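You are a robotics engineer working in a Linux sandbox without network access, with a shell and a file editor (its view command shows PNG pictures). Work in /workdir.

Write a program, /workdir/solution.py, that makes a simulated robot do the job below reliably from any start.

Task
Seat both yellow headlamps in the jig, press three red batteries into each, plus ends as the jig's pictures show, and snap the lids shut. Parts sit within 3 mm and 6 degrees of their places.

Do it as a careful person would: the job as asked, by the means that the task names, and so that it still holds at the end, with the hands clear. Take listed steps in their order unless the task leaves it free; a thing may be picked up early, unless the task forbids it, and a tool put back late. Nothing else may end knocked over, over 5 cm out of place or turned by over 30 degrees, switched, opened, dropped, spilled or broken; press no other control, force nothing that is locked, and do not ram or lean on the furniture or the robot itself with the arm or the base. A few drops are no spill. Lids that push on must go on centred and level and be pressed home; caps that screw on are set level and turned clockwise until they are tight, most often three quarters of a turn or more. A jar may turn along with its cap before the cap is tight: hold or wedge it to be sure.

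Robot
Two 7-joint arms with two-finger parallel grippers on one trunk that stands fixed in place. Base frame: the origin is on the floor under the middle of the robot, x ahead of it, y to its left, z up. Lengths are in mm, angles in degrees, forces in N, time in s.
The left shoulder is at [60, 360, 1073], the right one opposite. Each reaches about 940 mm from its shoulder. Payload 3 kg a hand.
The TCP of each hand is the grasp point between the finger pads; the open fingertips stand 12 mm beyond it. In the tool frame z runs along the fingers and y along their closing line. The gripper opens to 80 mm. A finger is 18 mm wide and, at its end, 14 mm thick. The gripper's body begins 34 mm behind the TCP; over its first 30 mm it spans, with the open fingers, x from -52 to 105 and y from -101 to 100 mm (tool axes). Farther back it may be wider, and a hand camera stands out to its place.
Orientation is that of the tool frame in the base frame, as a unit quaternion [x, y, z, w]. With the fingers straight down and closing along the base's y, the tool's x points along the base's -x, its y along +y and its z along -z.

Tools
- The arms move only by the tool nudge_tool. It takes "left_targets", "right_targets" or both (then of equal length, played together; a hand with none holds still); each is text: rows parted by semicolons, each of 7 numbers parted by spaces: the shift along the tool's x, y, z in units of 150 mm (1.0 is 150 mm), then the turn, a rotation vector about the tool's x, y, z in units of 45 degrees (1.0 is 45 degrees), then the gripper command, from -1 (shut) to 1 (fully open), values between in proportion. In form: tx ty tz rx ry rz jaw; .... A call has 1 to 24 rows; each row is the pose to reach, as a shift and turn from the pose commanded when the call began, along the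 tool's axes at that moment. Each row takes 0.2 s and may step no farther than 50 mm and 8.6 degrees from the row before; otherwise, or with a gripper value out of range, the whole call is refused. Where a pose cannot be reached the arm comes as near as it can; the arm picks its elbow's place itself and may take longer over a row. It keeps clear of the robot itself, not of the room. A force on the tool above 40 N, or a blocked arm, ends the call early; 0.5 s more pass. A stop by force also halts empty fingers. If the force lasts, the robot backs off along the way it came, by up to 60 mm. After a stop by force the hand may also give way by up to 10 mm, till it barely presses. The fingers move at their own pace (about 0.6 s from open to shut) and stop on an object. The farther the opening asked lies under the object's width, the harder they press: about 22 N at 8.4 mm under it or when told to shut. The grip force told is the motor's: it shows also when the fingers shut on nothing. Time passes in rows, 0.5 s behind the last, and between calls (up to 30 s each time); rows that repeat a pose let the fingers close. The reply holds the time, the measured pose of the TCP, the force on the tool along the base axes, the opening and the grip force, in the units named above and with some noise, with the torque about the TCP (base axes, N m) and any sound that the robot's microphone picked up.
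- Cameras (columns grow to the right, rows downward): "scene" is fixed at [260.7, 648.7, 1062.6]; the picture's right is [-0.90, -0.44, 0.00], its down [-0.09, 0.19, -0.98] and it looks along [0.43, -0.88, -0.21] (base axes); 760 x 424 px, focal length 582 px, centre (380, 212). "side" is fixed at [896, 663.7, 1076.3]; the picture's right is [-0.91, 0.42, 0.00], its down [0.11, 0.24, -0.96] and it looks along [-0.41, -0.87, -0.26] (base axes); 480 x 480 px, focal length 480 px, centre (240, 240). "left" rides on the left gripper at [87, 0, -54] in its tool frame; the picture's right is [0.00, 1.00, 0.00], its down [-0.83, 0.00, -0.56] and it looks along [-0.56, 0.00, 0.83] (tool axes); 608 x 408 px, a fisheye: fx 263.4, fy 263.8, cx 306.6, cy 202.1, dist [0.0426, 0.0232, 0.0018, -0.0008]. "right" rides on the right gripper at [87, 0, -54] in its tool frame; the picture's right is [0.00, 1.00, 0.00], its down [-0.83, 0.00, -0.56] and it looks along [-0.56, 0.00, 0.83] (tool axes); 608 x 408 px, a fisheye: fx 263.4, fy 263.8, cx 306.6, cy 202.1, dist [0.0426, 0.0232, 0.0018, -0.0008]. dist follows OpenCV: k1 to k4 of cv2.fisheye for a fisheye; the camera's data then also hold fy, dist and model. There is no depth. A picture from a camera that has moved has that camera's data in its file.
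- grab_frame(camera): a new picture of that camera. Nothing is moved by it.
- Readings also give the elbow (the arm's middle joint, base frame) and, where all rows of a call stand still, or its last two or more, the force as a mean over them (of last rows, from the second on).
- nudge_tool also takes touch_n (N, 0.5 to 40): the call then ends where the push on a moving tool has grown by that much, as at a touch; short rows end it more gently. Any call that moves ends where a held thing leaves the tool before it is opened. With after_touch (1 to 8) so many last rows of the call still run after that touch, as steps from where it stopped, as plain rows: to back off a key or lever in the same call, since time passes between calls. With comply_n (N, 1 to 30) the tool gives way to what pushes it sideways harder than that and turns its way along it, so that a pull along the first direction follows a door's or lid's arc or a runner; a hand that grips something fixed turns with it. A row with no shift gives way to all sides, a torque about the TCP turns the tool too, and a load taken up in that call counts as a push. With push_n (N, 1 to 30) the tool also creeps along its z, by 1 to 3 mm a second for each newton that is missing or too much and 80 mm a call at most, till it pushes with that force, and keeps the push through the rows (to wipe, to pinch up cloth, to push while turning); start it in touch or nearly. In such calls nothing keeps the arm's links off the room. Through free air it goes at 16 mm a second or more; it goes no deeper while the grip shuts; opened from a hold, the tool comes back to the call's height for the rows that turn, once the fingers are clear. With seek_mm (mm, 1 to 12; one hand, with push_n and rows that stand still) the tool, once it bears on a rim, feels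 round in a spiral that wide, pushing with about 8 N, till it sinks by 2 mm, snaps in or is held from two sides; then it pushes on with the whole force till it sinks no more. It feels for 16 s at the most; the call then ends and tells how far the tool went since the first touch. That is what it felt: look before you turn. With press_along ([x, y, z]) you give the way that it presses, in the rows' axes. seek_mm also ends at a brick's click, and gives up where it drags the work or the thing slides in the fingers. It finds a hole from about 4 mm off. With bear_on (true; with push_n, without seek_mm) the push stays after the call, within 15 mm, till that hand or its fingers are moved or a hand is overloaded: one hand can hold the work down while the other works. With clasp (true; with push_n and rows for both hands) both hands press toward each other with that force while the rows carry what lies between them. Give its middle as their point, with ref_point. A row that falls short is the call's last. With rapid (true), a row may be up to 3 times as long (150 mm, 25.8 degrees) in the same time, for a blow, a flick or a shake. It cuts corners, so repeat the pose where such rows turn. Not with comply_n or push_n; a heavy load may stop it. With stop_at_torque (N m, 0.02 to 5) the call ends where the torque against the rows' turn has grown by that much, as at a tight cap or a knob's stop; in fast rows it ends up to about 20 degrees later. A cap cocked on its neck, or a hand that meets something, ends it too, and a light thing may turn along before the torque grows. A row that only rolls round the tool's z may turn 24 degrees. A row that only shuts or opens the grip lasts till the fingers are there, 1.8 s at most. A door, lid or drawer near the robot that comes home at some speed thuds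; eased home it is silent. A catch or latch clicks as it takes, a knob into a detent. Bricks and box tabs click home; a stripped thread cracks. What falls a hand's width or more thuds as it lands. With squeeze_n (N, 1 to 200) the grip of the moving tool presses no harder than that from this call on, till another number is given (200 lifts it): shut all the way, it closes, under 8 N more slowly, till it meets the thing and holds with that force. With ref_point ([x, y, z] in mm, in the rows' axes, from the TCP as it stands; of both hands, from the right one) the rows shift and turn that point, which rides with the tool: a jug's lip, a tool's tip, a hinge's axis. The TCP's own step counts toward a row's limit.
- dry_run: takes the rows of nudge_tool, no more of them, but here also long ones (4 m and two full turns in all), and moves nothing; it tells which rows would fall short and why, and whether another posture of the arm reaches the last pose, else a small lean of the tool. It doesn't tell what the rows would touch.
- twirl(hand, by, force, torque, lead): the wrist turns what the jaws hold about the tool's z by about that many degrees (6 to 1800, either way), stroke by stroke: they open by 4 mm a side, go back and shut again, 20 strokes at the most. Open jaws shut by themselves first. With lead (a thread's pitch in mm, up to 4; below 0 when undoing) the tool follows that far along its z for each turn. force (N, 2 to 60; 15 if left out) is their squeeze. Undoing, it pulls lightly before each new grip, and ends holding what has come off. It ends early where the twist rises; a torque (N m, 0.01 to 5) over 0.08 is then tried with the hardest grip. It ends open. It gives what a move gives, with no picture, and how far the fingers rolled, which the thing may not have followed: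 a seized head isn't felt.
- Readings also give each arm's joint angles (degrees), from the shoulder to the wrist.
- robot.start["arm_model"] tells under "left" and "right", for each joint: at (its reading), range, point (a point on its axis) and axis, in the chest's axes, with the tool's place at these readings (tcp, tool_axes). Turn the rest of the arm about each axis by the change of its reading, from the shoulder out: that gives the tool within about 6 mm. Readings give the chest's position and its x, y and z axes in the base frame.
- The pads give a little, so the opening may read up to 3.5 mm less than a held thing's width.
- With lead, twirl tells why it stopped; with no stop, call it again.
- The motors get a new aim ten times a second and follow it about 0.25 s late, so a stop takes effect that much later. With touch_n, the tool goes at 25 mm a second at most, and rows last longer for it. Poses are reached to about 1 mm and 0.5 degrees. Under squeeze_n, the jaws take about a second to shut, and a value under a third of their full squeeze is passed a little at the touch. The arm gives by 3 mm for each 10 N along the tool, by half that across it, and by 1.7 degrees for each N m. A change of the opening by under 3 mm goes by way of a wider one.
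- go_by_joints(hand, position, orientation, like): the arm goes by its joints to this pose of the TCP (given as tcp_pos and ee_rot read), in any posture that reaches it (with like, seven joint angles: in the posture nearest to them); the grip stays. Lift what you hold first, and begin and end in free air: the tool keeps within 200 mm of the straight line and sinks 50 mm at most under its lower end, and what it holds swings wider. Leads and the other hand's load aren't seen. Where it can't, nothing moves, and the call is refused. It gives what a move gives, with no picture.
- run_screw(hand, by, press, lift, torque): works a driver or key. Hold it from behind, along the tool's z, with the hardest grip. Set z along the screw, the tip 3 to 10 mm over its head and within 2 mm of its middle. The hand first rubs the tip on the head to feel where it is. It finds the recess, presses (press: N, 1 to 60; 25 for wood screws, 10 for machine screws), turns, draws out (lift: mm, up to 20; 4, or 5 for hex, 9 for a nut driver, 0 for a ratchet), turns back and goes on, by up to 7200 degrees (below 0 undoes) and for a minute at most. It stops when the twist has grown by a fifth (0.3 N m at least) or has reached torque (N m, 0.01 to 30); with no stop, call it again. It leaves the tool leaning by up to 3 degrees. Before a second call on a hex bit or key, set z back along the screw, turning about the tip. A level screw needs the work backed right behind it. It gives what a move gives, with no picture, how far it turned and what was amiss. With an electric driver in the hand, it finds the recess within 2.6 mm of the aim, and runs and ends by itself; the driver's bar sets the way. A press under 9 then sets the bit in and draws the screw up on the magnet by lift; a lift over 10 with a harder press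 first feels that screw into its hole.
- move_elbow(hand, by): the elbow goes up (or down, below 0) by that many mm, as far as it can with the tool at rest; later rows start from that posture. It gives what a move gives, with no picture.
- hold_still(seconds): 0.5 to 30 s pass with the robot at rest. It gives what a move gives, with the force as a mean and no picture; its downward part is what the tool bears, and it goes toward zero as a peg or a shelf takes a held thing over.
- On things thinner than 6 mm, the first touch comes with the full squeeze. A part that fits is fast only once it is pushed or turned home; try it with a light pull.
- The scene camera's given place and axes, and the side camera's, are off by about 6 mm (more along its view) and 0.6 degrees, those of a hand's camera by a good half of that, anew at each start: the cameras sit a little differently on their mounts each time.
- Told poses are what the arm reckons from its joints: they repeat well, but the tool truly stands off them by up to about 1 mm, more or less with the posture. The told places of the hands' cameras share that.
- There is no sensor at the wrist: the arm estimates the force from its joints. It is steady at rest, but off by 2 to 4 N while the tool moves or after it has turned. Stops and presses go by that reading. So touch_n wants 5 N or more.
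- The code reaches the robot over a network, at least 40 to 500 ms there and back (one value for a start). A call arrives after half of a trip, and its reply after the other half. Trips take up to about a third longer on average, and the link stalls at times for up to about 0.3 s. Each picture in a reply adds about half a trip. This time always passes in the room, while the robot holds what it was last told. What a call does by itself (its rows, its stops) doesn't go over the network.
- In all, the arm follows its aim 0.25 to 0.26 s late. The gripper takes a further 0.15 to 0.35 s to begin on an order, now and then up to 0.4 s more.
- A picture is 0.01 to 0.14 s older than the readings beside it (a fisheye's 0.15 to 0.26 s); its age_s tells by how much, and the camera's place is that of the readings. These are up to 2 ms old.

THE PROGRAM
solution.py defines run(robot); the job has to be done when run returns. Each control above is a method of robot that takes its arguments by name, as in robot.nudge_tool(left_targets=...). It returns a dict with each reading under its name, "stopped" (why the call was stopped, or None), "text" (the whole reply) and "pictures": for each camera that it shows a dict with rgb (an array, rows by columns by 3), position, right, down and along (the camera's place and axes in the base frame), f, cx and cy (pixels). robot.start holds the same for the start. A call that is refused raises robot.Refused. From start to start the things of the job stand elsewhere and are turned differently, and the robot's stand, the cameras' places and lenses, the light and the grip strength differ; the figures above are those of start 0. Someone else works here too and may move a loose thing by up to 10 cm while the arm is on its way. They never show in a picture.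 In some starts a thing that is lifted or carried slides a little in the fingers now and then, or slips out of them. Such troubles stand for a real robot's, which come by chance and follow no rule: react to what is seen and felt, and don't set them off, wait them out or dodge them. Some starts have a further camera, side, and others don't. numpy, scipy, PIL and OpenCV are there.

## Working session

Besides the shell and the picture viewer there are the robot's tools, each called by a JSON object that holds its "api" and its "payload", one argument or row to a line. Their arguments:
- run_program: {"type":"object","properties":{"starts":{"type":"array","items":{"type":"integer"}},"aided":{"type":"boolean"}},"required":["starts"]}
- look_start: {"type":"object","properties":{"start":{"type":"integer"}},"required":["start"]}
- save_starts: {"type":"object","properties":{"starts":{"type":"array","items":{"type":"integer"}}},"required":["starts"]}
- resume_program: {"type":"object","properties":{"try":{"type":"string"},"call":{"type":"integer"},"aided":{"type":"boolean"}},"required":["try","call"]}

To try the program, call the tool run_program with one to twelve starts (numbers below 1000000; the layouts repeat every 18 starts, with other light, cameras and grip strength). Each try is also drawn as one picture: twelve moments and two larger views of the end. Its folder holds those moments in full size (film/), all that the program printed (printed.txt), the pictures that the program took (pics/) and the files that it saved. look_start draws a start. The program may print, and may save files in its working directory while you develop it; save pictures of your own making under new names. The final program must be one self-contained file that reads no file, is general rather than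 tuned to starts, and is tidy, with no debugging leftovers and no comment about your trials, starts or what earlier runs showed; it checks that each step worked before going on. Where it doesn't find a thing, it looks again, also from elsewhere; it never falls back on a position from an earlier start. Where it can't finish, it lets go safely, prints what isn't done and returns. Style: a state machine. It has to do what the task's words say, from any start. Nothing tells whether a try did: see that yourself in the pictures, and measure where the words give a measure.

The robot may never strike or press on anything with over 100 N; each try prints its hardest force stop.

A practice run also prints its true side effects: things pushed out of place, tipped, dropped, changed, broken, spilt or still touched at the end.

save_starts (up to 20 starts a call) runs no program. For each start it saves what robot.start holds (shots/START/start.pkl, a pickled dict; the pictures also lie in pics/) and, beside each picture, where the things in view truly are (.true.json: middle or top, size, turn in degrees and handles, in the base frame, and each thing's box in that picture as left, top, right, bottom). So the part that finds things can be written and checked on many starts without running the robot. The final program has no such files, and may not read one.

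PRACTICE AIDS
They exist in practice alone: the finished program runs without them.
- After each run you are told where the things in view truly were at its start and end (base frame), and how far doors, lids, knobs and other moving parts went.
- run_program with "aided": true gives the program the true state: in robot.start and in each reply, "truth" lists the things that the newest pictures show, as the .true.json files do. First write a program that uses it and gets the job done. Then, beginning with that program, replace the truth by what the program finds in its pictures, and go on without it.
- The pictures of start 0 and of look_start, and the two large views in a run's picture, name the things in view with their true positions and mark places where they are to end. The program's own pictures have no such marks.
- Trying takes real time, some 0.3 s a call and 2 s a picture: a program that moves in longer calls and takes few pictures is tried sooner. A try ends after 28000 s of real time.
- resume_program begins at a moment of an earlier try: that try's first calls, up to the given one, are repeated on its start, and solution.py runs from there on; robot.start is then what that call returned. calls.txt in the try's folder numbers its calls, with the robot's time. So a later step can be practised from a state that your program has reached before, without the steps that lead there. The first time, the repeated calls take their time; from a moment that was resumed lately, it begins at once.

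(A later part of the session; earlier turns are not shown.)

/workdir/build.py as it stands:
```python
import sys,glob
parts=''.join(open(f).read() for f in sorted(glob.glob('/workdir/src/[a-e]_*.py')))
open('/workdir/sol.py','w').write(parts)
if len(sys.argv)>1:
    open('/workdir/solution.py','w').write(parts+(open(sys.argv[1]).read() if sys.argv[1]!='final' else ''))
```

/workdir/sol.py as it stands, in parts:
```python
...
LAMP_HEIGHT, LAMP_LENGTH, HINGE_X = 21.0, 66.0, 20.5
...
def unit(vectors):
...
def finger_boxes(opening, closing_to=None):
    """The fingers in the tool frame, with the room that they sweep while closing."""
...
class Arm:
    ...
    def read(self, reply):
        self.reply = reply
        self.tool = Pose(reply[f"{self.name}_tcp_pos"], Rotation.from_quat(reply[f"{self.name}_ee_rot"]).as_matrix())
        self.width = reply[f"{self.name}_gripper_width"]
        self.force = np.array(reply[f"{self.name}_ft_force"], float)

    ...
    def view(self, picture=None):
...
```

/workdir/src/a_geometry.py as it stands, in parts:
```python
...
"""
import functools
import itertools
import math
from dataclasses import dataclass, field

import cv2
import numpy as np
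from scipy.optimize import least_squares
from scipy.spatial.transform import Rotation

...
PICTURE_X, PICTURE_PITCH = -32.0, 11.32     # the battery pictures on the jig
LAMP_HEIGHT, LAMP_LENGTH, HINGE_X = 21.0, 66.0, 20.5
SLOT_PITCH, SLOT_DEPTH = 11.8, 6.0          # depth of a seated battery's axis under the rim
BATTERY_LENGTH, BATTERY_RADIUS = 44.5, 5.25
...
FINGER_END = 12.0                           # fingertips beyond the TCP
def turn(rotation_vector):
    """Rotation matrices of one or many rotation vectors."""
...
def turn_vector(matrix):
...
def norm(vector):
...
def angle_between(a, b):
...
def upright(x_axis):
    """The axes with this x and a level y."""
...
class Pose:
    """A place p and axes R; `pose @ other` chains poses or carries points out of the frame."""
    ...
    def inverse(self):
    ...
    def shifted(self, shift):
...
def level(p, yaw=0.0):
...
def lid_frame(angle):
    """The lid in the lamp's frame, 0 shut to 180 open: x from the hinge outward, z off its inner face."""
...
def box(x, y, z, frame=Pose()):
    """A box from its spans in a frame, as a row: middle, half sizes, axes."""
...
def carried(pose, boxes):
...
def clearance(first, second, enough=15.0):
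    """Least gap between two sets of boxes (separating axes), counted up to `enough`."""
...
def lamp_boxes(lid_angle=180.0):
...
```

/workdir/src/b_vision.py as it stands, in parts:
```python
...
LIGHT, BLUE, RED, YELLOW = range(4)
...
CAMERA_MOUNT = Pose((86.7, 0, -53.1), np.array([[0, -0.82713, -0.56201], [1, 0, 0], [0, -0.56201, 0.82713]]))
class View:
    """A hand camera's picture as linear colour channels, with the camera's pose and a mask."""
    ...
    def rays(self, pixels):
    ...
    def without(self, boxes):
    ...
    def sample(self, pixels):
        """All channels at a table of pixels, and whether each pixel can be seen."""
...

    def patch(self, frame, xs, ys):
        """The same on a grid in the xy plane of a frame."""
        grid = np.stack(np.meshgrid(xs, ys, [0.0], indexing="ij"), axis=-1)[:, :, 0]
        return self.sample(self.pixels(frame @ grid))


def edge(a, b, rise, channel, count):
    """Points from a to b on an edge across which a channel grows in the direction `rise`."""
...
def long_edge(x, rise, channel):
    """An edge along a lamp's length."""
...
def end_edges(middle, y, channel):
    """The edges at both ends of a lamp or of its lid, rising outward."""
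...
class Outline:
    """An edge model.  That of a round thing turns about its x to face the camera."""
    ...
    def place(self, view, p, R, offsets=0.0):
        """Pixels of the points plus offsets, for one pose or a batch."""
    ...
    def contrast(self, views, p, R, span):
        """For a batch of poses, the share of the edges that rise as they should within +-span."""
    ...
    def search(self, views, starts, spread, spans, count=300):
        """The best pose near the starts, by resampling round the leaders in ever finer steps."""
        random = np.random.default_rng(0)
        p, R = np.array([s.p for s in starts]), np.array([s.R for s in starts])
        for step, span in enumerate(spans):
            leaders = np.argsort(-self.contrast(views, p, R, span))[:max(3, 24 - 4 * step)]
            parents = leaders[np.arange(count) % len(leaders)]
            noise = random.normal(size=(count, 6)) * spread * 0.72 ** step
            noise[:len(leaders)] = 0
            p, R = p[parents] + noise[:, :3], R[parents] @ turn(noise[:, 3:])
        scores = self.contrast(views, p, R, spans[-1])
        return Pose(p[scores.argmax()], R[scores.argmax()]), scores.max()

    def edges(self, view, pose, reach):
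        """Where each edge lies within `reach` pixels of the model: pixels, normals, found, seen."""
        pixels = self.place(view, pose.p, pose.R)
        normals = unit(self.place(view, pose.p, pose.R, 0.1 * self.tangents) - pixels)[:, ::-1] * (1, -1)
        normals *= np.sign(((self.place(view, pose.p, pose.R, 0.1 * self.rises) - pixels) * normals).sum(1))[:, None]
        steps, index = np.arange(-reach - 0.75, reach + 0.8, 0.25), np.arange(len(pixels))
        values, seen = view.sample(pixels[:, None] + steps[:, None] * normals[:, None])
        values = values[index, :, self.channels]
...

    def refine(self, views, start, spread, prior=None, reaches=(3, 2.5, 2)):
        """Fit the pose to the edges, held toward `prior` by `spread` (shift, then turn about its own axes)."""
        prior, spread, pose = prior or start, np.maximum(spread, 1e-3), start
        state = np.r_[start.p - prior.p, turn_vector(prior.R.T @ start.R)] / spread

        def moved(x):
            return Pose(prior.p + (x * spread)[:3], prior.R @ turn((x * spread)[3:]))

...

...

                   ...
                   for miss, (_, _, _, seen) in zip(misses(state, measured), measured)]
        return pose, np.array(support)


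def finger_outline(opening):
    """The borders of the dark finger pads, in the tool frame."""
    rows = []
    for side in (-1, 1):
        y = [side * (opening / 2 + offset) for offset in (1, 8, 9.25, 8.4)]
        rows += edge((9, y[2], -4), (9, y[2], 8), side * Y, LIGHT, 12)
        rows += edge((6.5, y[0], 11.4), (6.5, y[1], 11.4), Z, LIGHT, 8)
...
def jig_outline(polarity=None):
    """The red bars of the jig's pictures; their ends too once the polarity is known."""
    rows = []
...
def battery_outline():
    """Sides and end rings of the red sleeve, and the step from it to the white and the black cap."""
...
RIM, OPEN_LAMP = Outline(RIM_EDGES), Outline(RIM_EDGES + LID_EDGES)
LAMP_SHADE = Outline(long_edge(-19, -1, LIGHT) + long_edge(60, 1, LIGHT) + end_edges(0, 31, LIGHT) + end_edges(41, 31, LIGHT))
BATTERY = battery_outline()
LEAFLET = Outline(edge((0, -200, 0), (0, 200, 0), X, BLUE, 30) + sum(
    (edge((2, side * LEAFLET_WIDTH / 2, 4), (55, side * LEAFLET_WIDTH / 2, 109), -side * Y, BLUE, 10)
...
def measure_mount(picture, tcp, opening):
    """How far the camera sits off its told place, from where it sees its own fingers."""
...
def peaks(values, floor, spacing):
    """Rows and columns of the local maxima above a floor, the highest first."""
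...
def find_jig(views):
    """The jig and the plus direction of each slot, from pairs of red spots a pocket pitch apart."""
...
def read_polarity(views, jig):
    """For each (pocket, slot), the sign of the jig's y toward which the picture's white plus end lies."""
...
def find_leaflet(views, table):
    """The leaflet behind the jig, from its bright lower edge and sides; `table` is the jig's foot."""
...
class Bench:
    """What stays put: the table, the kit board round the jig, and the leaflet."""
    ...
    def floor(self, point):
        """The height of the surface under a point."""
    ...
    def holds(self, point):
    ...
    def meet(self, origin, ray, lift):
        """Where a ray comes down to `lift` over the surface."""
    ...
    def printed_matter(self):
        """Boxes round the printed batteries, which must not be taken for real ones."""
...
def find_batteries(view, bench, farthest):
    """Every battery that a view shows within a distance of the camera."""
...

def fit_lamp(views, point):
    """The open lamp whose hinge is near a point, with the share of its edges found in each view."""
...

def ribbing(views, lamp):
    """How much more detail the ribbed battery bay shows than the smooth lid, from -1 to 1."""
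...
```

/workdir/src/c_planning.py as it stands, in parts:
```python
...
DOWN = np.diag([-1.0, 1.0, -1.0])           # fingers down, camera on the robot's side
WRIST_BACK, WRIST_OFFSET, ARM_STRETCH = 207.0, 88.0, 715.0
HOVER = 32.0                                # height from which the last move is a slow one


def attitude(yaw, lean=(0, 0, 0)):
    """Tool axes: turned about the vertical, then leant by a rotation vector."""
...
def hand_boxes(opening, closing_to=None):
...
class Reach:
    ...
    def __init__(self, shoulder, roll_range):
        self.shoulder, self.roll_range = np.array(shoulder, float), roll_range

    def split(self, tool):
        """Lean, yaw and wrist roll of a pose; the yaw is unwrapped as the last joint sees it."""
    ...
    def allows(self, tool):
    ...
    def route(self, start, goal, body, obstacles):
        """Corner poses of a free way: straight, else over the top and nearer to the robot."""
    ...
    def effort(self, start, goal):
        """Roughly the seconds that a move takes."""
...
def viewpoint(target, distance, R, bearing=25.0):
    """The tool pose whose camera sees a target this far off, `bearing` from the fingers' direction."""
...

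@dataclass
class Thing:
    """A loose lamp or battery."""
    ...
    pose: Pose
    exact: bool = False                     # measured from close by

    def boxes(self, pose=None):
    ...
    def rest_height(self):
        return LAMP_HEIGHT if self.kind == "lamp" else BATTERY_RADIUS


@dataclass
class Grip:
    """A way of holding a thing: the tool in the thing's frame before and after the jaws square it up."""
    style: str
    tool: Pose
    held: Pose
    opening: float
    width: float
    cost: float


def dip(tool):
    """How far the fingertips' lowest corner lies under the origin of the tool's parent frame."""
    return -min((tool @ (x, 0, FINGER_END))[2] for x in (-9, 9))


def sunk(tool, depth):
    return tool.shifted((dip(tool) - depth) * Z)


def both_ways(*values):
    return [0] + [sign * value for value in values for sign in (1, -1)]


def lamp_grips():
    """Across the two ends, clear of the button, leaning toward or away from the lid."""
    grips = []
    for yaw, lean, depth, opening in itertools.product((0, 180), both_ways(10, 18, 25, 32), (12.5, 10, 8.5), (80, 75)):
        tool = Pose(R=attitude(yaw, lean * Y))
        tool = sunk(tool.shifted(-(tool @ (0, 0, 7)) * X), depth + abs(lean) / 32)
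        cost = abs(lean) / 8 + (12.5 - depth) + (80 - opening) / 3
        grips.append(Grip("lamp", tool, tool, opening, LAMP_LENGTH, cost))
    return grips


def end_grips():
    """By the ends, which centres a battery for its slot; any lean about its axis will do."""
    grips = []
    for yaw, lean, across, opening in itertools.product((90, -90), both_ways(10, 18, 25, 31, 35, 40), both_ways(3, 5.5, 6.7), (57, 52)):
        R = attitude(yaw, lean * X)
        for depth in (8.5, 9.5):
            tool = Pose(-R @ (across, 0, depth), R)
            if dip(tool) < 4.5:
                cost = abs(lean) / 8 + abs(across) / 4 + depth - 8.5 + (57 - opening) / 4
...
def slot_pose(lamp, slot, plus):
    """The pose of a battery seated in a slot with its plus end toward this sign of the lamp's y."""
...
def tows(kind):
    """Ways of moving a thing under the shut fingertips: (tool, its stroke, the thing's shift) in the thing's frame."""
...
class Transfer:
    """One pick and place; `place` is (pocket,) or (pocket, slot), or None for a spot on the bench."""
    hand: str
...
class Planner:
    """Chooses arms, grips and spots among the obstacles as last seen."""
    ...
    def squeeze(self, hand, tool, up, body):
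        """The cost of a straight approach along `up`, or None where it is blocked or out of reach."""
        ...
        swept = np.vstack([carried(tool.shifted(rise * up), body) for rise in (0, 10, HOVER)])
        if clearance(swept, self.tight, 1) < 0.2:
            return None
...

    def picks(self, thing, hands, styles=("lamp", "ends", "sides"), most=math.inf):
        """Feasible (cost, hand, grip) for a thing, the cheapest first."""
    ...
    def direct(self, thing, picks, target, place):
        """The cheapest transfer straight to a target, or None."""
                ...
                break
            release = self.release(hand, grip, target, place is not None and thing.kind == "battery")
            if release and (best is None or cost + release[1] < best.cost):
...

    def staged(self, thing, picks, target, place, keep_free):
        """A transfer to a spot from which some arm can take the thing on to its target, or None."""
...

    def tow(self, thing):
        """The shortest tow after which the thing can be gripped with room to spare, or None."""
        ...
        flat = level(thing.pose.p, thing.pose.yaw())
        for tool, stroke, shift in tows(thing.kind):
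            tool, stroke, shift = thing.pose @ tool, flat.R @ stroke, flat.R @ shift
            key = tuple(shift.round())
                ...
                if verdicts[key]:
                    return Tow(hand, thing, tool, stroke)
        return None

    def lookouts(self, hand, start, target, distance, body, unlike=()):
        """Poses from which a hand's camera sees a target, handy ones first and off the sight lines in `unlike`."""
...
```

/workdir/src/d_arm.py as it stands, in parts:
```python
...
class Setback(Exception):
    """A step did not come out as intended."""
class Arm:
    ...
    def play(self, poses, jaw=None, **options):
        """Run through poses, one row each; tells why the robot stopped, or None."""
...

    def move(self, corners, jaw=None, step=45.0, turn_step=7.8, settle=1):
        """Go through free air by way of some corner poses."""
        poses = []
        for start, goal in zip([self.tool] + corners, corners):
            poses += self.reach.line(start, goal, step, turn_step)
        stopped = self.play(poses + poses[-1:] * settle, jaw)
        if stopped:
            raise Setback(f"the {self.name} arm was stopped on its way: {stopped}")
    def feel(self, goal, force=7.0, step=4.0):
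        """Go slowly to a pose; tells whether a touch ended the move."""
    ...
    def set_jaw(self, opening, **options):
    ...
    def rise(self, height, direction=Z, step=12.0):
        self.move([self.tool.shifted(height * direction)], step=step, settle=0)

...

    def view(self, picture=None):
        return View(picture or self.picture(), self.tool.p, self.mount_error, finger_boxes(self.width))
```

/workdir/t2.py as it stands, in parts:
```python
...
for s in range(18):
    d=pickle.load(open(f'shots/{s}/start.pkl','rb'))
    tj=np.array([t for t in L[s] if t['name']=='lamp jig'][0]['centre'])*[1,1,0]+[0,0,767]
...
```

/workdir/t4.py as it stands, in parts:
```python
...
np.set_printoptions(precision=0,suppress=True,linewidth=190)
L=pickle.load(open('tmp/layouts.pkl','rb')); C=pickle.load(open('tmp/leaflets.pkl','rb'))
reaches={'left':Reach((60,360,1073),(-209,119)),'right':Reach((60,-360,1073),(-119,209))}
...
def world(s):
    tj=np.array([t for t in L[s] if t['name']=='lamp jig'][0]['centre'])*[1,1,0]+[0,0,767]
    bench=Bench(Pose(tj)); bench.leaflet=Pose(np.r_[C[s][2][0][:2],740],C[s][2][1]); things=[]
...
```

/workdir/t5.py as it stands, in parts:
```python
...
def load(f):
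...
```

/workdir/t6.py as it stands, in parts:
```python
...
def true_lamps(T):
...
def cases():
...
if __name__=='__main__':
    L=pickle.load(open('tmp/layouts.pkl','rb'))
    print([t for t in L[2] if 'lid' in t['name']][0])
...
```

```bash
cd /workdir && python - <<'E'
s=open('src/b_vision.py').read()
a=s.index('    def edges(self, view')
s=s[:a]+'''    def scan(self, view, p, R, radius):
        """Slide each of a batch of poses over the picture by up to `radius` mm: the best places and their scores."""
        pixels = self.place(view, p, R)
        along, up = (self.place(view, p, R, 0.1 * way) - pixels for way in (self.tangents, self.rises))
        normals = along[..., ::-1] * (1, -1)
        normals *= np.sign((normals * up).sum(-1, keepdims=True))
        bins = np.rint(np.arctan2(normals[..., 1], normals[..., 0]) * 8 / np.pi).astype(int) % 16
        distances = np.linalg.norm(p - view.camera.p, axis=1, keepdims=True)
        reach = int(radius * view.focal[0] / distances.mean())
        corner = np.floor(pixels.min((0, 1))) - reach
        pixels = np.rint(pixels - corner - reach).astype(int)
        values, seen = view.sample(np.stack(np.meshgrid(*map(np.arange, pixels.max((0, 1)) + 2 * reach + 1)), axis=-1) + corner)
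        down, right = np.gradient(values, axis=(0, 1))
        slopes = np.array([cv2.dilate(right * math.cos(a) + down * math.sin(a), np.ones((3, 3))) for a in np.arange(16) * np.pi / 8])
        responses = np.moveaxis(np.tanh(np.maximum(slopes, 0) / 0.05) * seen[..., None], 3, 1).copy()
        windows = sliding_window_view(responses, (2 * reach + 1,) * 2, axis=(2, 3))[..., ::2, ::2]
        maps = np.array([windows[b, self.channels, at[:, 1], at[:, 0]].mean(0) for b, at in zip(bins, pixels)])
        best = np.array(np.unravel_index(maps.reshape(len(maps), -1).argmax(1), maps.shape[1:]))
        return view.camera.p + distances * view.rays(view.pixels(p) + 2 * best.T[:, ::-1] - reach), maps.max((1, 2))

'''+s[a:]
s=s.replace("LAMP_SHADE = Outline(long_edge(-19, -1, LIGHT) + long_edge(60, 1, LIGHT) + end_edges(0, 31, LIGHT) + end_edges(41, 31, LIGHT))\n","")
a=s.index('def fit_lamp'); b=s.index('def ribbing')
s=s[:a]+'''def fit_lamp(view, point, radius=28.0):
    """The open lamp whose hinge is near a point, level or propped on an edge, and the share of its edges found."""
    tilts = [0 * X] + [turn(heading * Z) @ (tilt * X) for tilt, step in ((11, 60), (22, 30)) for heading in range(0, 360, step)]
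    R = np.array([turn(tilt) @ turn(yaw * Z) for tilt in tilts for yaw in range(0, 360, 6)])
    p, scores = OPEN_LAMP.scan(view, point - HINGE_X * R[:, :, 0], R, radius)
    fits = []
    for index in np.argsort(-scores)[:12]:
        pose = Pose(p[index], R[index])
        if ribbing([view], pose) < 0:
            pose = pose @ level((2 * HINGE_X, 0, 0), 180)
        fits.append(OPEN_LAMP.refine([view], pose, np.r_[8, 8, 8, 10, 10, 10], reaches=(4, 3, 2.5, 2, 2)))
    pose, support = max(fits, key=lambda fit: fit[1][0] + ribbing([view], fit[0]) / 2)
    return pose, support[0]


'''+s[b:]
open('src/b_vision.py','w').write(s)
s=open('src/a_geometry.py').read()
s=s.replace("import numpy as np\n","import numpy as np\nfrom numpy.lib.stride_tricks import sliding_window_view\n")
open('src/a_geometry.py','w').write(s)
E
python build.py && cat > t8.py <<'E'
from t6 import *
rng=np.random.default_rng(1)
for s,i,P,dv in cases():
    for k in range(4):
        t0=time.time(); v=dv[k][1]
        pt=P@(20,0,0)+rng.uniform(-1,1,3)*(18,18,0); pt[2]=766
        Q,sup=fit_lamp(v,pt); D=P.inverse()@Q
        print(s,i,k,D.p,turn_vector(D.R),'%.2f rib %.2f ang %.0f %.1fs'%(sup,ribbing([v],Q),angle_between(v.camera.p-P.p,P.R[:,2]),time.time()-t0), '<<<' if norm(D.p)>4 or norm(turn_vector(D.R))>4 else '')
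E
python t8.py
```

```text
20 0 0 [ 0.  -0.4 -2.4] [-0.8 -0.3 -0.3] 0.93 rib 0.75 ang 30 1.9s 
20 0 1 [-1.4  0.4 -0.9] [ 0.3  0.3 -0.2] 0.77 rib 0.93 ang 22 2.0s 
20 0 2 [-0.   0.9 -0.3] [-0.3  0.  -0.2] 0.91 rib 0.85 ang 23 1.8s 
20 0 3 [ 0.1 -0.5  0.5] [-0.9 -0.8 -0.5] 0.78 rib 0.87 ang 41 0.8s 
20 1 0 [-0.6  0.8 -0.5] [ 0.2 -1.2 -0.4] 0.92 rib 0.85 ang 24 2.2s 
20 1 1 [-0.3 -0.5 -1.6] [-0.1 -2.4 -0.2] 1.00 rib 0.82 ang 30 1.4s 
20 1 2 [-2.   0.8 -0.4] [-0.3 -0.9 -0.6] 0.86 rib 0.90 ang 21 1.1s 
20 1 3 [-0.  -0.3 -2.3] [-0.6 -1.7 -0.7] 0.80 rib 0.83 ang 51 1.4s 
21 0 0 [ 0.8 -0.3  0.1] [ 0.7  0.7 -0.2] 0.76 rib 0.85 ang 9 1.5s 
21 0 1 [ 0.8 -0.9 -0.2] [-0.6  0.3 -0.2] 0.89 rib 0.73 ang 33 0.6s 
21 0 2 [ 0.3 -0.5 -2. ] [ 0.2  0.1 -0.5] 0.97 rib 0.74 ang 38 0.7s 
21 0 3 [-1.7 -0.5  0.7] [ 0.3  1.3 -0.5] 0.72 rib 0.76 ang 51 2.2s 
21 1 0 [ 0.1 -0.2 -0.9] [-0.8  0.  -0.2] 0.81 rib 0.88 ang 22 1.9s 
21 1 1 [0.2 0.9 0. ] [-0.1 -0.3 -0.3] 0.82 rib 0.80 ang 33 1.8s 
21 1 2 [ 0.8 -0.8  1.3] [0.4 2.4 0.5] 0.63 rib 0.88 ang 24 1.6s 
21 1 3 [ 0.8  0.5 -0.7] [ 0.6 -0.  -0.1] 0.93 rib 0.69 ang 50 1.6s 
32 0 0 [-0.2 -0.4 -0.2] [ 0.3 -0.  -0.3] 0.87 rib 0.84 ang 12 1.6s 
32 0 1 [-0.4  0.3 -0.4] [-0.6  0.  -0.3] 0.88 rib 0.77 ang 30 1.1s 
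32 0 2 [-0.3  0.7 -1. ] [ 0.2  0.1 -0.5] 0.93 rib 0.86 ang 38 1.2s 
32 0 3 [-1.4  0.7  0.7] [ 0.3  0.7 -0.5] 0.78 rib 0.72 ang 55 1.7s 
32 1 0 [-0.5  0.5 -0.4] [ 0.4 -0.  -0.7] 0.96 rib 0.76 ang 40 1.8s 
32 1 1 [-0.5 -0.   1.1] [ 1.7 -1.7 -0.7] 0.85 rib 0.87 ang 20 0.8s 
32 1 2 [-0.4  0.1 -0.3] [ 0.2 -1.  -0.9] 0.84 rib 0.84 ang 46 1.2s 
32 1 3 [0.4 0.7 0.4] [ 0.4 -0.5 -1. ] 0.92 rib 0.80 ang 29 1.2s 
35 0 0 [ 0.6 -0.1  0.9] [-1.9 -1.2  0.5] 0.53 rib 0.80 ang 27 1.2s 
35 0 1 [ 0.7 -0.2  0.2] [-0.8 -0.5 -0.4] 0.69 rib 0.84 ang 37 1.1s 
35 0 2 [ 0.6 -0.6 -0.6] [ 1.8 -1.9 -0.4] 0.67 rib 0.92 ang 16 1.2s 
35 0 3 [-0.2 -0.6  0.1] [-0.8 -0.  -0.5] 0.80 rib 0.90 ang 33 1.0s 
35 1 0 [-1.1  0.3 -0.7] [ 1.1  0.1 -0.4] 0.88 rib 0.90 ang 27 1.6s 
35 1 1 [-0.9 -0.1 -0.3] [ 0.3 -0.  -0. ] 0.90 rib 0.92 ang 23 0.9s 
35 1 2 [-1.2  1.5  2.2] [ 1.6  1.7 -0.9] 0.80 rib 0.83 ang 31 1.1s 
35 1 3 [-0.2 -0.1 -0. ] [-0.5 -0.8 -0.4] 0.91 rib 0.91 ang 34 1.2s 
```

```bash
cd /workdir && cat >> src/b_vision.py <<'E'


def dark_spots(view, bench, farthest):
    """Dark patches of a lamp's size with some yellow beside them, as points at the height of a rim."""
    plane = Pose(view.camera.p * (1, 1, 0) + (bench.table.p[2] + 27) * Z)
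    steps, spots = np.arange(-farthest, farthest, 3.0), []
    values, seen = view.patch(plane, steps, steps)
    dark = cv2.GaussianBlur(((values[..., LIGHT] < 0.5) & seen).astype(np.float32), (0, 0), 6)
    for spot in peaks(dark, 0.3, 15):
        point = bench.meet(view.camera.p, unit(plane @ np.r_[steps[spot], 0] - view.camera.p), LAMP_HEIGHT)
        if norm(point - view.camera.p) < farthest and bench.holds(point):
            spots.append(point)
    return spots
E
python build.py && cat > t3.py <<'E'
from t6 import *
L=pickle.load(open('tmp/layouts.pkl','rb')); C=pickle.load(open('tmp/leaflets.pkl','rb'))
for s in range(18):
    d=pickle.load(open(f'shots/{s}/start.pkl','rb'))
    tj=np.array([t for t in L[s] if t['name']=='lamp jig'][0]['centre'])*[1,1,0]+[0,0,767]
    bench=Bench(Pose(tj)); views=[View(d['pictures'][a],d[a+'_tcp_pos'],m,finger_boxes(80)) for a,m in zip(('left','right'),C[s])]
    bench.leaflet=find_leaflet(views,bench.table); TL=true_lamps(L[s]); v=views[0].without(bench.printed_matter()); o=[]
    print(s,[(P.p-tj)[:2].round() for P in TL])
    for pt in dark_spots(v,bench,560):
        Q,sup=fit_lamp(v,pt,35); P=min(TL,key=lambda P:norm(P@(20,0,0)-pt)); D=P.inverse()@Q
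        vals,seen=v.patch(Q,np.arange(-45,80,2.),np.arange(-55,55,2.)); y=(vals[...,YELLOW]/(vals[...,LIGHT]+.15))[seen]
        print('    seed err %.0f dist %.0f err %.0f %.0f sup %.2f rib %.2f yel %.2f'%(norm(P@(20,0,0)-pt),norm(pt-v.camera.p),norm(D.p),norm(turn_vector(D.R)),sup,ribbing([v],Q),np.percentile(y,99) if len(y) else 0), (pt-tj).round() if norm(D.p)>20 else '')
E
python t3.py
```

```text
0 [array([-150.,  199.]), array([ 65., 200.])]
    seed err 5 dist 399 err 4 2 sup 0.84 rib 0.70 yel 0.24 
    seed err 219 dist 377 err 236 93 sup 0.42 rib 0.43 yel 0.23 [-198.  404.   -6.]
    seed err 23 dist 351 err 16 24 sup 0.39 rib 0.72 yel 0.18 
1 [array([-147.,   36.]), array([-83., 259.])]
    seed err 6 dist 411 err 3 2 sup 0.78 rib 0.87 yel 0.27 
    seed err 12 dist 407 err 6 1 sup 0.75 rib 0.92 yel 0.42 
2 [array([ 36., 242.]), array([-85., 257.])]
    seed err 2 dist 373 err 2 2 sup 0.87 rib 0.82 yel 0.58 
    seed err 11 dist 471 err 5 2 sup 0.81 rib 0.85 yel 0.61 
3 [array([-107.,  -33.]), array([ 14., 260.])]
    seed err 7 dist 419 err 5 1 sup 0.84 rib 0.79 yel 0.28 
    seed err 21 dist 433 err 4 1 sup 0.86 rib 0.88 yel 0.34 
4 [array([-73., 261.]), array([105., 242.])]
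    seed err 8 dist 375 err 2 1 sup 0.86 rib 0.78 yel 0.56 
    seed err 17 dist 466 err 8 2 sup 0.88 rib 0.84 yel 0.58 
5 [array([-65., 207.]), array([ 74., 244.])]
    seed err 3 dist 407 err 3 1 sup 0.77 rib 0.86 yel 0.30 
    seed err 11 dist 483 err 6 2 sup 0.91 rib 0.73 yel 0.53 
6 [array([ 60., 257.]), array([-71., 266.])]
    seed err 6 dist 424 err 2 2 sup 0.88 rib 0.73 yel 0.45 
    seed err 19 dist 363 err 2 2 sup 0.63 rib 0.90 yel 0.24 
7 [array([-101.,  160.]), array([ 86., 176.])]
    seed err 7 dist 468 err 3 2 sup 0.89 rib 0.81 yel 0.41 
    seed err 19 dist 404 err 12 3 sup 0.68 rib 0.95 yel 0.45 
8 [array([-64., 200.]), array([ 73., 223.])]
    seed err 5 dist 441 err 6 2 sup 0.84 rib 0.71 yel 0.58 
    seed err 13 dist 368 err 17 2 sup 0.63 rib 0.85 yel 0.58 
9 [array([-150.,  204.]), array([ -2., 183.])]
    seed err 9 dist 541 err 3 1 sup 0.66 rib 0.65 yel 0.44 
    seed err 5 dist 454 err 3 1 sup 0.84 rib 0.82 yel 0.52 
10 [array([-75., 241.]), array([-80., 138.])]
    seed err 4 dist 472 err 1 1 sup 0.68 rib 0.68 yel 0.45 
    seed err 8 dist 463 err 13 1 sup 0.87 rib 0.75 yel 0.24 
11 [array([-142.,  -29.]), array([ 68., 268.])]
    seed err 6 dist 416 err 1 1 sup 0.89 rib 0.86 yel 0.30 
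    seed err 4 dist 480 err 1 1 sup 0.89 rib 0.85 yel 0.71 
    seed err 144 dist 518 err 154 81 sup 0.42 rib 0.31 yel 0.24 [  4. -63.  21.]
12 [array([-88., 169.]), array([ 40., 267.])]
    seed err 3 dist 536 err 3 1 sup 0.90 rib 0.84 yel 0.60 
    seed err 15 dist 432 err 5 2 sup 0.70 rib 0.92 yel 0.30 
13 [array([-77., 228.]), array([ 60., 254.])]
    seed err 12 dist 504 err 5 1 sup 0.82 rib 0.84 yel 0.57 
    seed err 7 dist 423 err 12 2 sup 0.77 rib 0.91 yel 0.62 
14 [array([-106.,  170.]), array([-124.,   24.])]
    seed err 5 dist 310 err 1 1 sup 0.79 rib 0.94 yel 0.23 
    seed err 13 dist 358 err 3 1 sup 0.82 rib 0.91 yel 0.37 
15 [array([-120.,  217.]), array([ 78., 218.])]
    seed err 15 dist 406 err 2 3 sup 0.85 rib 0.88 yel 0.24 
    seed err 3 dist 467 err 2 2 sup 0.80 rib 0.79 yel 0.43 
16 [array([-116.,  178.]), array([ 43., 168.])]
    seed err 4 dist 444 err 12 1 sup 0.80 rib 0.71 yel 0.61 
    seed err 22 dist 331 err 3 5 sup 0.68 rib 0.92 yel 0.24 
17 [array([-11., 167.]), array([-157.,   84.])]
    seed err 12 dist 393 err 3 5 sup 0.56 rib 0.90 yel 0.15 
    seed err 19 dist 396 err 6 3 sup 0.86 rib 0.86 yel 0.23 
```

```bash
cd /workdir && python - <<'E'
import pickle
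L=pickle.load(open('tmp/layouts.pkl','rb'))
print(sorted(t['now'] for s in range(18) for t in L[s] if t['name']=='winter headlamp lid')[:8])
print(sorted({t['name'] for s in range(18) for t in L[s]}))
E
cat > t9.py <<'E'
from t6 import *
for s in (20,21,32,35):
    W=pickle.load(open(f'runs/011_start{s}/world.pkl','rb')); T=W['T']
    tj=np.array([t for t in T if t['name']=='lamp jig'][0]['centre'])*[1,1,0]+[0,0,767]
    J=Pose(*W['jig']); vs=[load(f'runs/011_start{s}/jig{h}_0.pkl')[1] for h in 'LR']
    print(s,'far',J.p-tj,'%.1f'%J.yaw(), 'leaf',W['leaf'][0],Pose(*W['leaf']).yaw(),[ (t['centre'],t.get('yaw')) for t in T if 'leaf' in t['name']])
    pol=read_polarity(vs,J)
    for v in ([vs[0]],[vs[1]],vs):
        r=find_jig(v); print('   ',r[0].p-tj,'%.2f'%r[0].yaw())
    bench=Bench(r[0]); bench.leaflet=Pose(*W['leaf'])
    for i,t in enumerate(sorted([t for t in T if t['name']=='lithium battery'],key=lambda t:t['centre'][1])[:2]):
        P=level(np.array(t['centre'])+[0,0,.25],t['yaw']); vv=[load(f'runs/011_start{s}/bat{i}_{k}.pkl')[1] for k in(0,1)]
        o=[]
        for v in vv:
            Q=min(find_batteries(v,bench,300),key=lambda q:norm(q.p-P.p)); o.append(((P.inverse()@Q).p,round(Q.yaw()-P.yaw(),1),round(Q.R[2,0]*57)))
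        Q,sup=BATTERY.refine(vv,Q,np.r_[5,5,5,0,10,10],reaches=(6,4,3,2)); o.append(((P.inverse()@Q).p,round(Q.yaw()-P.yaw(),1),round(Q.R[2,0]*57),sup))
        print('      bat',t['foot_top_z'],*o)
E
python t9.py
```

```text
[179.1, 179.7, 179.7, 179.9, 179.9, 179.9, 180.0, 180.0]
['battery contact spring', 'headlamp button', 'headlamp leaflet', 'lamp jig', 'lamp kit board', 'lithium battery', 'winter headlamp', 'winter headlamp lid']
20 far [-2.2 -2.5  2.5] 0.3 leaf [929.9 -96.6 742.5] -2.2384532746222052 []
    [-0.2 -0.7 -0.7] -0.21
    [-0.1 -0.5  0.9] 0.27
    [-0.3 -0.8  0.1] -0.06
      bat [740.0, 750.0] (array([-0.5,  0.7, -0.3]), 0.4, -1) (array([0.4, 0.7, 0.3]), 0.6, 0) (array([0.4, 0.7, 1. ]), 0.8, 2, array([0.9, 0.8]))
      bat [738.0, 752.0] (array([ 0.6, -0.7, -2. ]), -0.4, 2) (array([ 0.1,  0.5, -0. ]), -1.4, 1) (array([ 0.1, -0.7, -0.7]), -0.1, 0, array([1. , 0.8]))
21 far [-0.4 -1.4 -3. ] -0.6 leaf [873.3  58.9 737. ] 4.343717772748984 []
    [-0.4 -0.  -0.3] -0.34
    [-0.  -0.4  0.7] -0.28
    [-0.3 -0.5  0.5] -0.42
      bat [740.0, 750.0] (array([ 0.7,  0.8, -1.5]), -0.3, 2) (array([ 0.6, -1.3, -2. ]), 1.0, 2) (array([-0.4,  0. ,  0.4]), 0.3, -1, array([0.9, 0.8]))
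      bat [740.0, 750.0] (array([-0. , -0.1, -0.4]), -0.5, -2) (array([ 0.4, -0.5, -1.3]), 0.1, 0) (array([ 0.1, -0.4, -0.7]), -0.1, -1, array([0.8, 1. ]))
32 far [-1.7 -2.1 -1.2] -0.5 leaf [911.4  72.7 738.8] -2.763664620306564 []
    [-0.5  0.3  0.8] -0.58
    [-0.4  0.1  0.1] 0.02
    [-0.5  0.3  0.9] -0.36
      bat [751.0, 761.0] (array([-0.3,  0.1, -0.8]), 0.2, -1) (array([-0.4, -0. , -0.7]), 0.3, -1) (array([-0.3,  0. , -0.9]), 0.2, 0, array([1., 1.]))
      bat [738.0, 752.0] (array([-0.2, -0. , -1.7]), 0.8, -1) (array([0.9, 0.5, 0.1]), 0.3, 1) (array([ 0. , -0.1, -1.3]), 0.3, 0, array([1. , 0.7]))
35 far [-2.  -2.6  1. ] -0.2 leaf [850.3  26.2 741. ] 0.6931304428213991 []
    [-0.1 -0.3  0.1] -0.50
    [-0.5  0.1  1. ] -0.10
    [-0.4 -0.2  0.4] -0.22
      bat [740.0, 750.0] (array([-0.6,  0.8, -1. ]), -1.0, -2) (array([-0.7,  1.6, -1.4]), 0.7, -1) (array([-0.2,  1. , -0.4]), 0.1, 0, array([1. , 0.9]))
      bat [738.0, 752.0] (array([-0.4, -0.8, -0.2]), -1.3, 1) (array([-0.4, -0.2, -0.6]), -0.3, -1) (array([-0.3,  0. , -1. ]), -0.0, 0, array([0.8, 0.8]))
```

```bash
cd /workdir && python - <<'E'
s=open('src/a_geometry.py').read()
s=s.replace("import functools\n","import enum\nimport functools\n")
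s=s.replace("LAMP_HEIGHT, LAMP_LENGTH, HINGE_X = 21.0, 66.0, 20.5","LAMP_HEIGHT, LAMP_LENGTH, HINGE_X, LID_HEIGHT = 21.0, 66.0, 20.7, 8.4")
open('src/a_geometry.py','w').write(s)

s=open('src/b_vision.py').read()
s=s.replace("p, R = p[parents] + noise[:, :3], R[parents] @ turn(noise[:, 3:])",
            "p, R = p[parents] + np.einsum(\"nij,nj->ni\", R[parents], noise[:, :3]), R[parents] @ turn(noise[:, 3:])")
s=s.replace("held toward `prior` by `spread` (shift, then turn about its own axes).","held toward `prior` by `spread` (shift and turn, in its own axes).")
s=s.replace("state = np.r_[start.p - prior.p, turn_vector(prior.R.T @ start.R)] / spread","state = np.r_[prior.inverse() @ start.p, turn_vector(prior.R.T @ start.R)] / spread")
s=s.replace("return Pose(prior.p + (x * spread)[:3], prior.R @ turn((x * spread)[3:]))","return prior @ Pose((x * spread)[:3], turn((x * spread)[3:]))")
s=s.replace('''        return pose, np.array(support)

''','''        return pose, np.array(support)

    def track(self, view, expected, spread):
        """The pose near an expected one, and the share of its edges that the view shows there."""
        pose, _ = self.search([view], [expected], spread, (2, 2, 1.5, 1.2, 1, 1), count=400)
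        pose, support = self.refine([view], pose, spread, expected)
        return pose, support[0]

''')
s=s.replace('''BATTERY = battery_outline()
''','''LID_ENDS = {side: Outline(edge((8, side * 33, -1), (36, side * 33, -1), -Z, YELLOW, 14)) for side in (-1, 1)}
BATTERY = battery_outline()
''')
a=s.index('def dark_spots')
s=s[:a]+'''def find_lamps(view, bench, farthest):
    """Every open lamp that a view shows within a distance of the camera, starting from dark patches."""
    plane = Pose(view.camera.p * (1, 1, 0) + bench.jig.p[2] * Z)
    view, steps, found = view.without(bench.printed_matter()), np.arange(-farthest, farthest, 3.0), []
    values, seen = view.patch(plane, steps, steps)
    dark = cv2.GaussianBlur(((values[..., LIGHT] < 0.5) & seen).astype(np.float32), (0, 0), 6)
    for spot in peaks(dark, 0.3, 15):
        point = bench.meet(view.camera.p, unit(plane @ np.r_[steps[spot], 0] - view.camera.p), LAMP_HEIGHT)
        if norm(point - view.camera.p) > farthest or not bench.holds(point):
            continue
        if all(norm(other @ (HINGE_X, 0, 0) - point) > 45 for other in found):
            pose, support = fit_lamp(view, point)
            if support > 0.35 and support + ribbing([view], pose) > 1.05 and all(norm(pose.p - other.p) > 30 for other in found):
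                found.append(pose)
    return found


def lid_angle(view, lamp):
    """How far a lid stands open, from the yellow wall at its end nearer to the camera."""
    angles = np.arange(0, 181.0, 2)
    lids = [lamp @ lid_frame(angle) for angle in angles]
    end = LID_ENDS[1 if (lamp.inverse() @ view.camera.p)[1] > 0 else -1]
    scores = end.contrast([view], np.array([lid.p for lid in lids]), np.array([lid.R for lid in lids]), 1.8)
    return angles[scores.argmax()]
'''
s=s.replace("def fit_lamp(view, point, radius=28.0):","def fit_lamp(view, point, radius=35.0):")
open('src/b_vision.py','w').write(s)

s=open('src/c_planning.py').read()
s=s.replace('''    exact: bool = False                     # measured from close by
''','''    seen_from: float = math.inf             # distance of the camera that measured it
    setbacks: int = 0
''').replace("@dataclass\nclass Thing:","@dataclass(eq=False)\nclass Thing:")
s=s.replace('''        return LAMP_HEIGHT if self.kind == "lamp" else BATTERY_RADIUS

''','''        return LAMP_HEIGHT if self.kind == "lamp" else BATTERY_RADIUS

    def middle(self):
        return self.pose @ (HINGE_X * X * (self.kind == "lamp"))

    def outline(self):
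        return OPEN_LAMP if self.kind == "lamp" else BATTERY

''',1)
s=s.replace('''@dataclass
class Transfer:''','''def lid_grip(lamp, angle, yaw, lean):
    """The tool pose that pinches a lid across its two ends."""
    return lamp @ Pose(lid_frame(angle) @ (28, 0, -3), attitude(yaw, -lean * Y))


@dataclass
class Transfer:''')
a=s.index('    def lookouts')
s=s[:a]+'''    def press(self, hand, start, lamp, point, height):
        """The pose in which the shut fingertips' low edge, lying along a lamp, bears on a point of it."""
        options = []
        for yaw, lean in itertools.product((0, 180), (12, 20, 28, 36)):
            R = attitude(yaw, -lean * Y)
            low_edge = min((R @ (x, 0, FINGER_END) for x in (-9, 9)), key=lambda corner: corner[2])
            tool = lamp @ Pose(point - low_edge, R)
            cost = self.squeeze(hand, tool.shifted(height * Z), Z, hand_boxes(0))
            if cost is not None and self.reaches[hand].allows(tool):
                options.append((cost + lean / 8 + self.reaches[hand].effort(start, tool), tool))
        return min(options, key=lambda option: option[0], default=(math.inf, None))

    def lid_stroke(self, hand, yaw, lamp, angle, last):
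        """The longest arc over which the hand can turn with a pinched lid: a pose for every 4 degrees."""
        best, body = [], hand_boxes(LID_OPENING, LAMP_LENGTH)
        for lean in range(0, 44, 4):
            arc = []
            for step in np.arange(0, min(41, angle - last + 4), 4):
                tool = lid_grip(lamp, angle - step, yaw, lean + step)
                if not self.reaches[hand].allows(tool) or clearance(carried(tool, body), self.fixed, 1) < 0.2:
                    break
                arc.append(tool)
            best = arc if len(arc) > len(best) else best
        return best

    def in_sight(self, eye, target):
        line = box((14, norm(eye - target)), (-1, 1), (-1, 1), Pose(target, upright(eye - target + 1e-3 * X)))
        return clearance([line], self.tight, 1) > 0

    def lookouts(self, hand, start, target, distance, body, sight=-Z):
        """Poses from which a hand's camera sees a target roughly along a line of sight, handy ones first."""
        reach, options = self.reaches[hand], []
        outward = unit((target - reach.shoulder) * (1, 1, 0))
        yaws = reach.split(start)[1] + np.arange(0, 360, 30)
        for yaw, lean, bearing in itertools.product(yaws, (0, 12, 24, 36), (8, 22, 36)):
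            tool = viewpoint(target, distance, attitude(yaw, lean * np.cross(outward, Z)), bearing)
            if reach.allows(tool):
                astray = angle_between(target - tool @ CAMERA_MOUNT.p, sight)
                options.append((reach.effort(start, tool) + max(0.0, astray - 12) / 6 + lean / 24, tool))
        options.sort(key=lambda option: option[0])
        return (tool for _, tool in options
                if clearance(carried(tool, body), self.roomy) > 12 and self.in_sight(tool @ CAMERA_MOUNT.p, target))
'''
s=s.replace("self.fixed, 1)","self.tight, 1)")
s=s.replace("HOVER = 32.0                                # height from which the last move is a slow one\n","HOVER = 32.0                                # height from which the last move is a slow one\nLID_OPENING = 76.0\n")
open('src/c_planning.py','w').write(s)

s=open('src/d_arm.py').read()
s=s.replace('''    def move(self, corners, jaw=None, step=45.0, turn_step=7.8, settle=1):
        """Go through free air by way of some corner poses."""
        poses = []
        for start, goal in zip([self.tool] + corners, corners):
            poses += self.reach.line(start, goal, step, turn_step)
        stopped = self.play(poses + poses[-1:] * settle, jaw)
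''','''    def move(self, corners, jaw=None, step=45.0):
        """Go through free air by way of some corner poses, with a short rest at each."""
        poses = []
        for start, goal in zip([self.tool] + corners, corners):
            poses += self.reach.line(start, goal, step) + [goal]
        stopped = self.play(poses + corners[-1:], jaw)
''')
s=s.replace("self.move([self.tool.shifted(height * direction)], step=step, settle=0)","self.move([self.tool.shifted(height * direction)], step=step)")
s=s.replace('''    def view(self, picture=None):
        return View(picture or self.picture(), self.tool.p, self.mount_error, finger_boxes(self.width))
''','''    def view(self, picture=None):
        return View(picture or self.picture(), self.tool.p, self.mount_error, finger_boxes(self.width))

    def holds(self, width):
        """Whether the jaws have stopped on something this wide; the pads give a little."""
        return width - 3.5 < self.width < width + 1.5

    def calibrate(self, picture):
        """Find the camera's true place from a picture of the open fingers; tells whether that worked."""
        error, support = measure_mount(picture, self.tool.p, self.width)
        if support > 0.6:
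            self.mount_error = error
        return support > 0.6
''')
open('src/d_arm.py','w').write(s)
E
cat > src/e_job.py <<'E'


# ---------------------------------------------------------------------------- the job

POCKETS, SLOTS = (0, 1), (0, 1, 2)
MOST_SETBACKS, MOST_SEARCHES = 30, 8
LID_PRESS_ANGLE = 32.0                      # from here on a lid is pressed shut from above


class State(enum.Enum):
    """Each value names the method of Job that runs the state and returns the next one."""
    LOCATE = "locate"
    SEARCH = "search"
    CHOOSE = "choose"
    LOOK = "look"
    AIM = "aim"
    TOW = "tow"
    GRASP = "grasp"
    CARRY = "carry"
    SET_DOWN = "set_down"
    SEAT_LAMP = "seat_lamp"
    LAY_BATTERY = "lay_battery"
    PRESS_BATTERY = "press_battery"
    INSPECT = "inspect"
    SWING_LID = "swing_lid"
    SNAP_LID = "snap_lid"
    RECOVER = "recover"
    GIVE_UP = "give_up"
    FINISH = "finish"


@dataclass
class Seat:
    """A lamp that sits in a pocket of the jig."""
    pose: Pose
    lid: float = 180.0
    laid: set = field(default_factory=set)      # slots with a battery that still needs its press
    filled: set = field(default_factory=set)
    inspected: bool = False
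    shut: bool = False

    def boxes(self):
        return carried(self.pose, lamp_boxes(self.lid))


class Job:
    """The state machine, with what is known about the bench."""

    def __init__(self, robot):
        self.robot = robot
        self.arms = {name: Arm(robot, name) for name in ("left", "right")}
        self.arm = self.bench = self.polarity = None
        self.loose, self.seats = [], {}
        self.thing = self.step = self.pocket = self.last_view = None
        self.setbacks = self.searches = 0

    def run(self):
        state = State.LOCATE
        while state:
            try:
                state = getattr(self, state.value)()
            except (Setback, self.robot.Refused) as setback:
                print(f"Setback in {state.name}: {setback}")
                self.setbacks += 1
                if state is State.GIVE_UP or state is State.FINISH:
                    break
                state = State.RECOVER if self.setbacks < MOST_SETBACKS else State.GIVE_UP
        print("Not done: " + "; ".join(self.undone()) if self.undone() else "Both headlamps are loaded and shut.")

    def undone(self):
        items = []
        for pocket, side in zip(POCKETS, ("right", "left")):
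            seat = self.seats.get(pocket)
            if not seat:
                items.append(f"no headlamp is seated in the {side} pocket")
            elif len(seat.filled) < len(SLOTS):
                items.append(f"the {side} headlamp holds only {len(seat.filled)} batteries and is open")
            elif not seat.shut:
                items.append(f"the {side} headlamp's lid is not shut")
        return items

    # ------------------------------------------------------------------------ moving and seeing

    def planner(self, ignore=None, extra=()):
        rows = [self.bench.boxes(), *extra] + [thing.boxes() for thing in self.loose if thing is not ignore]
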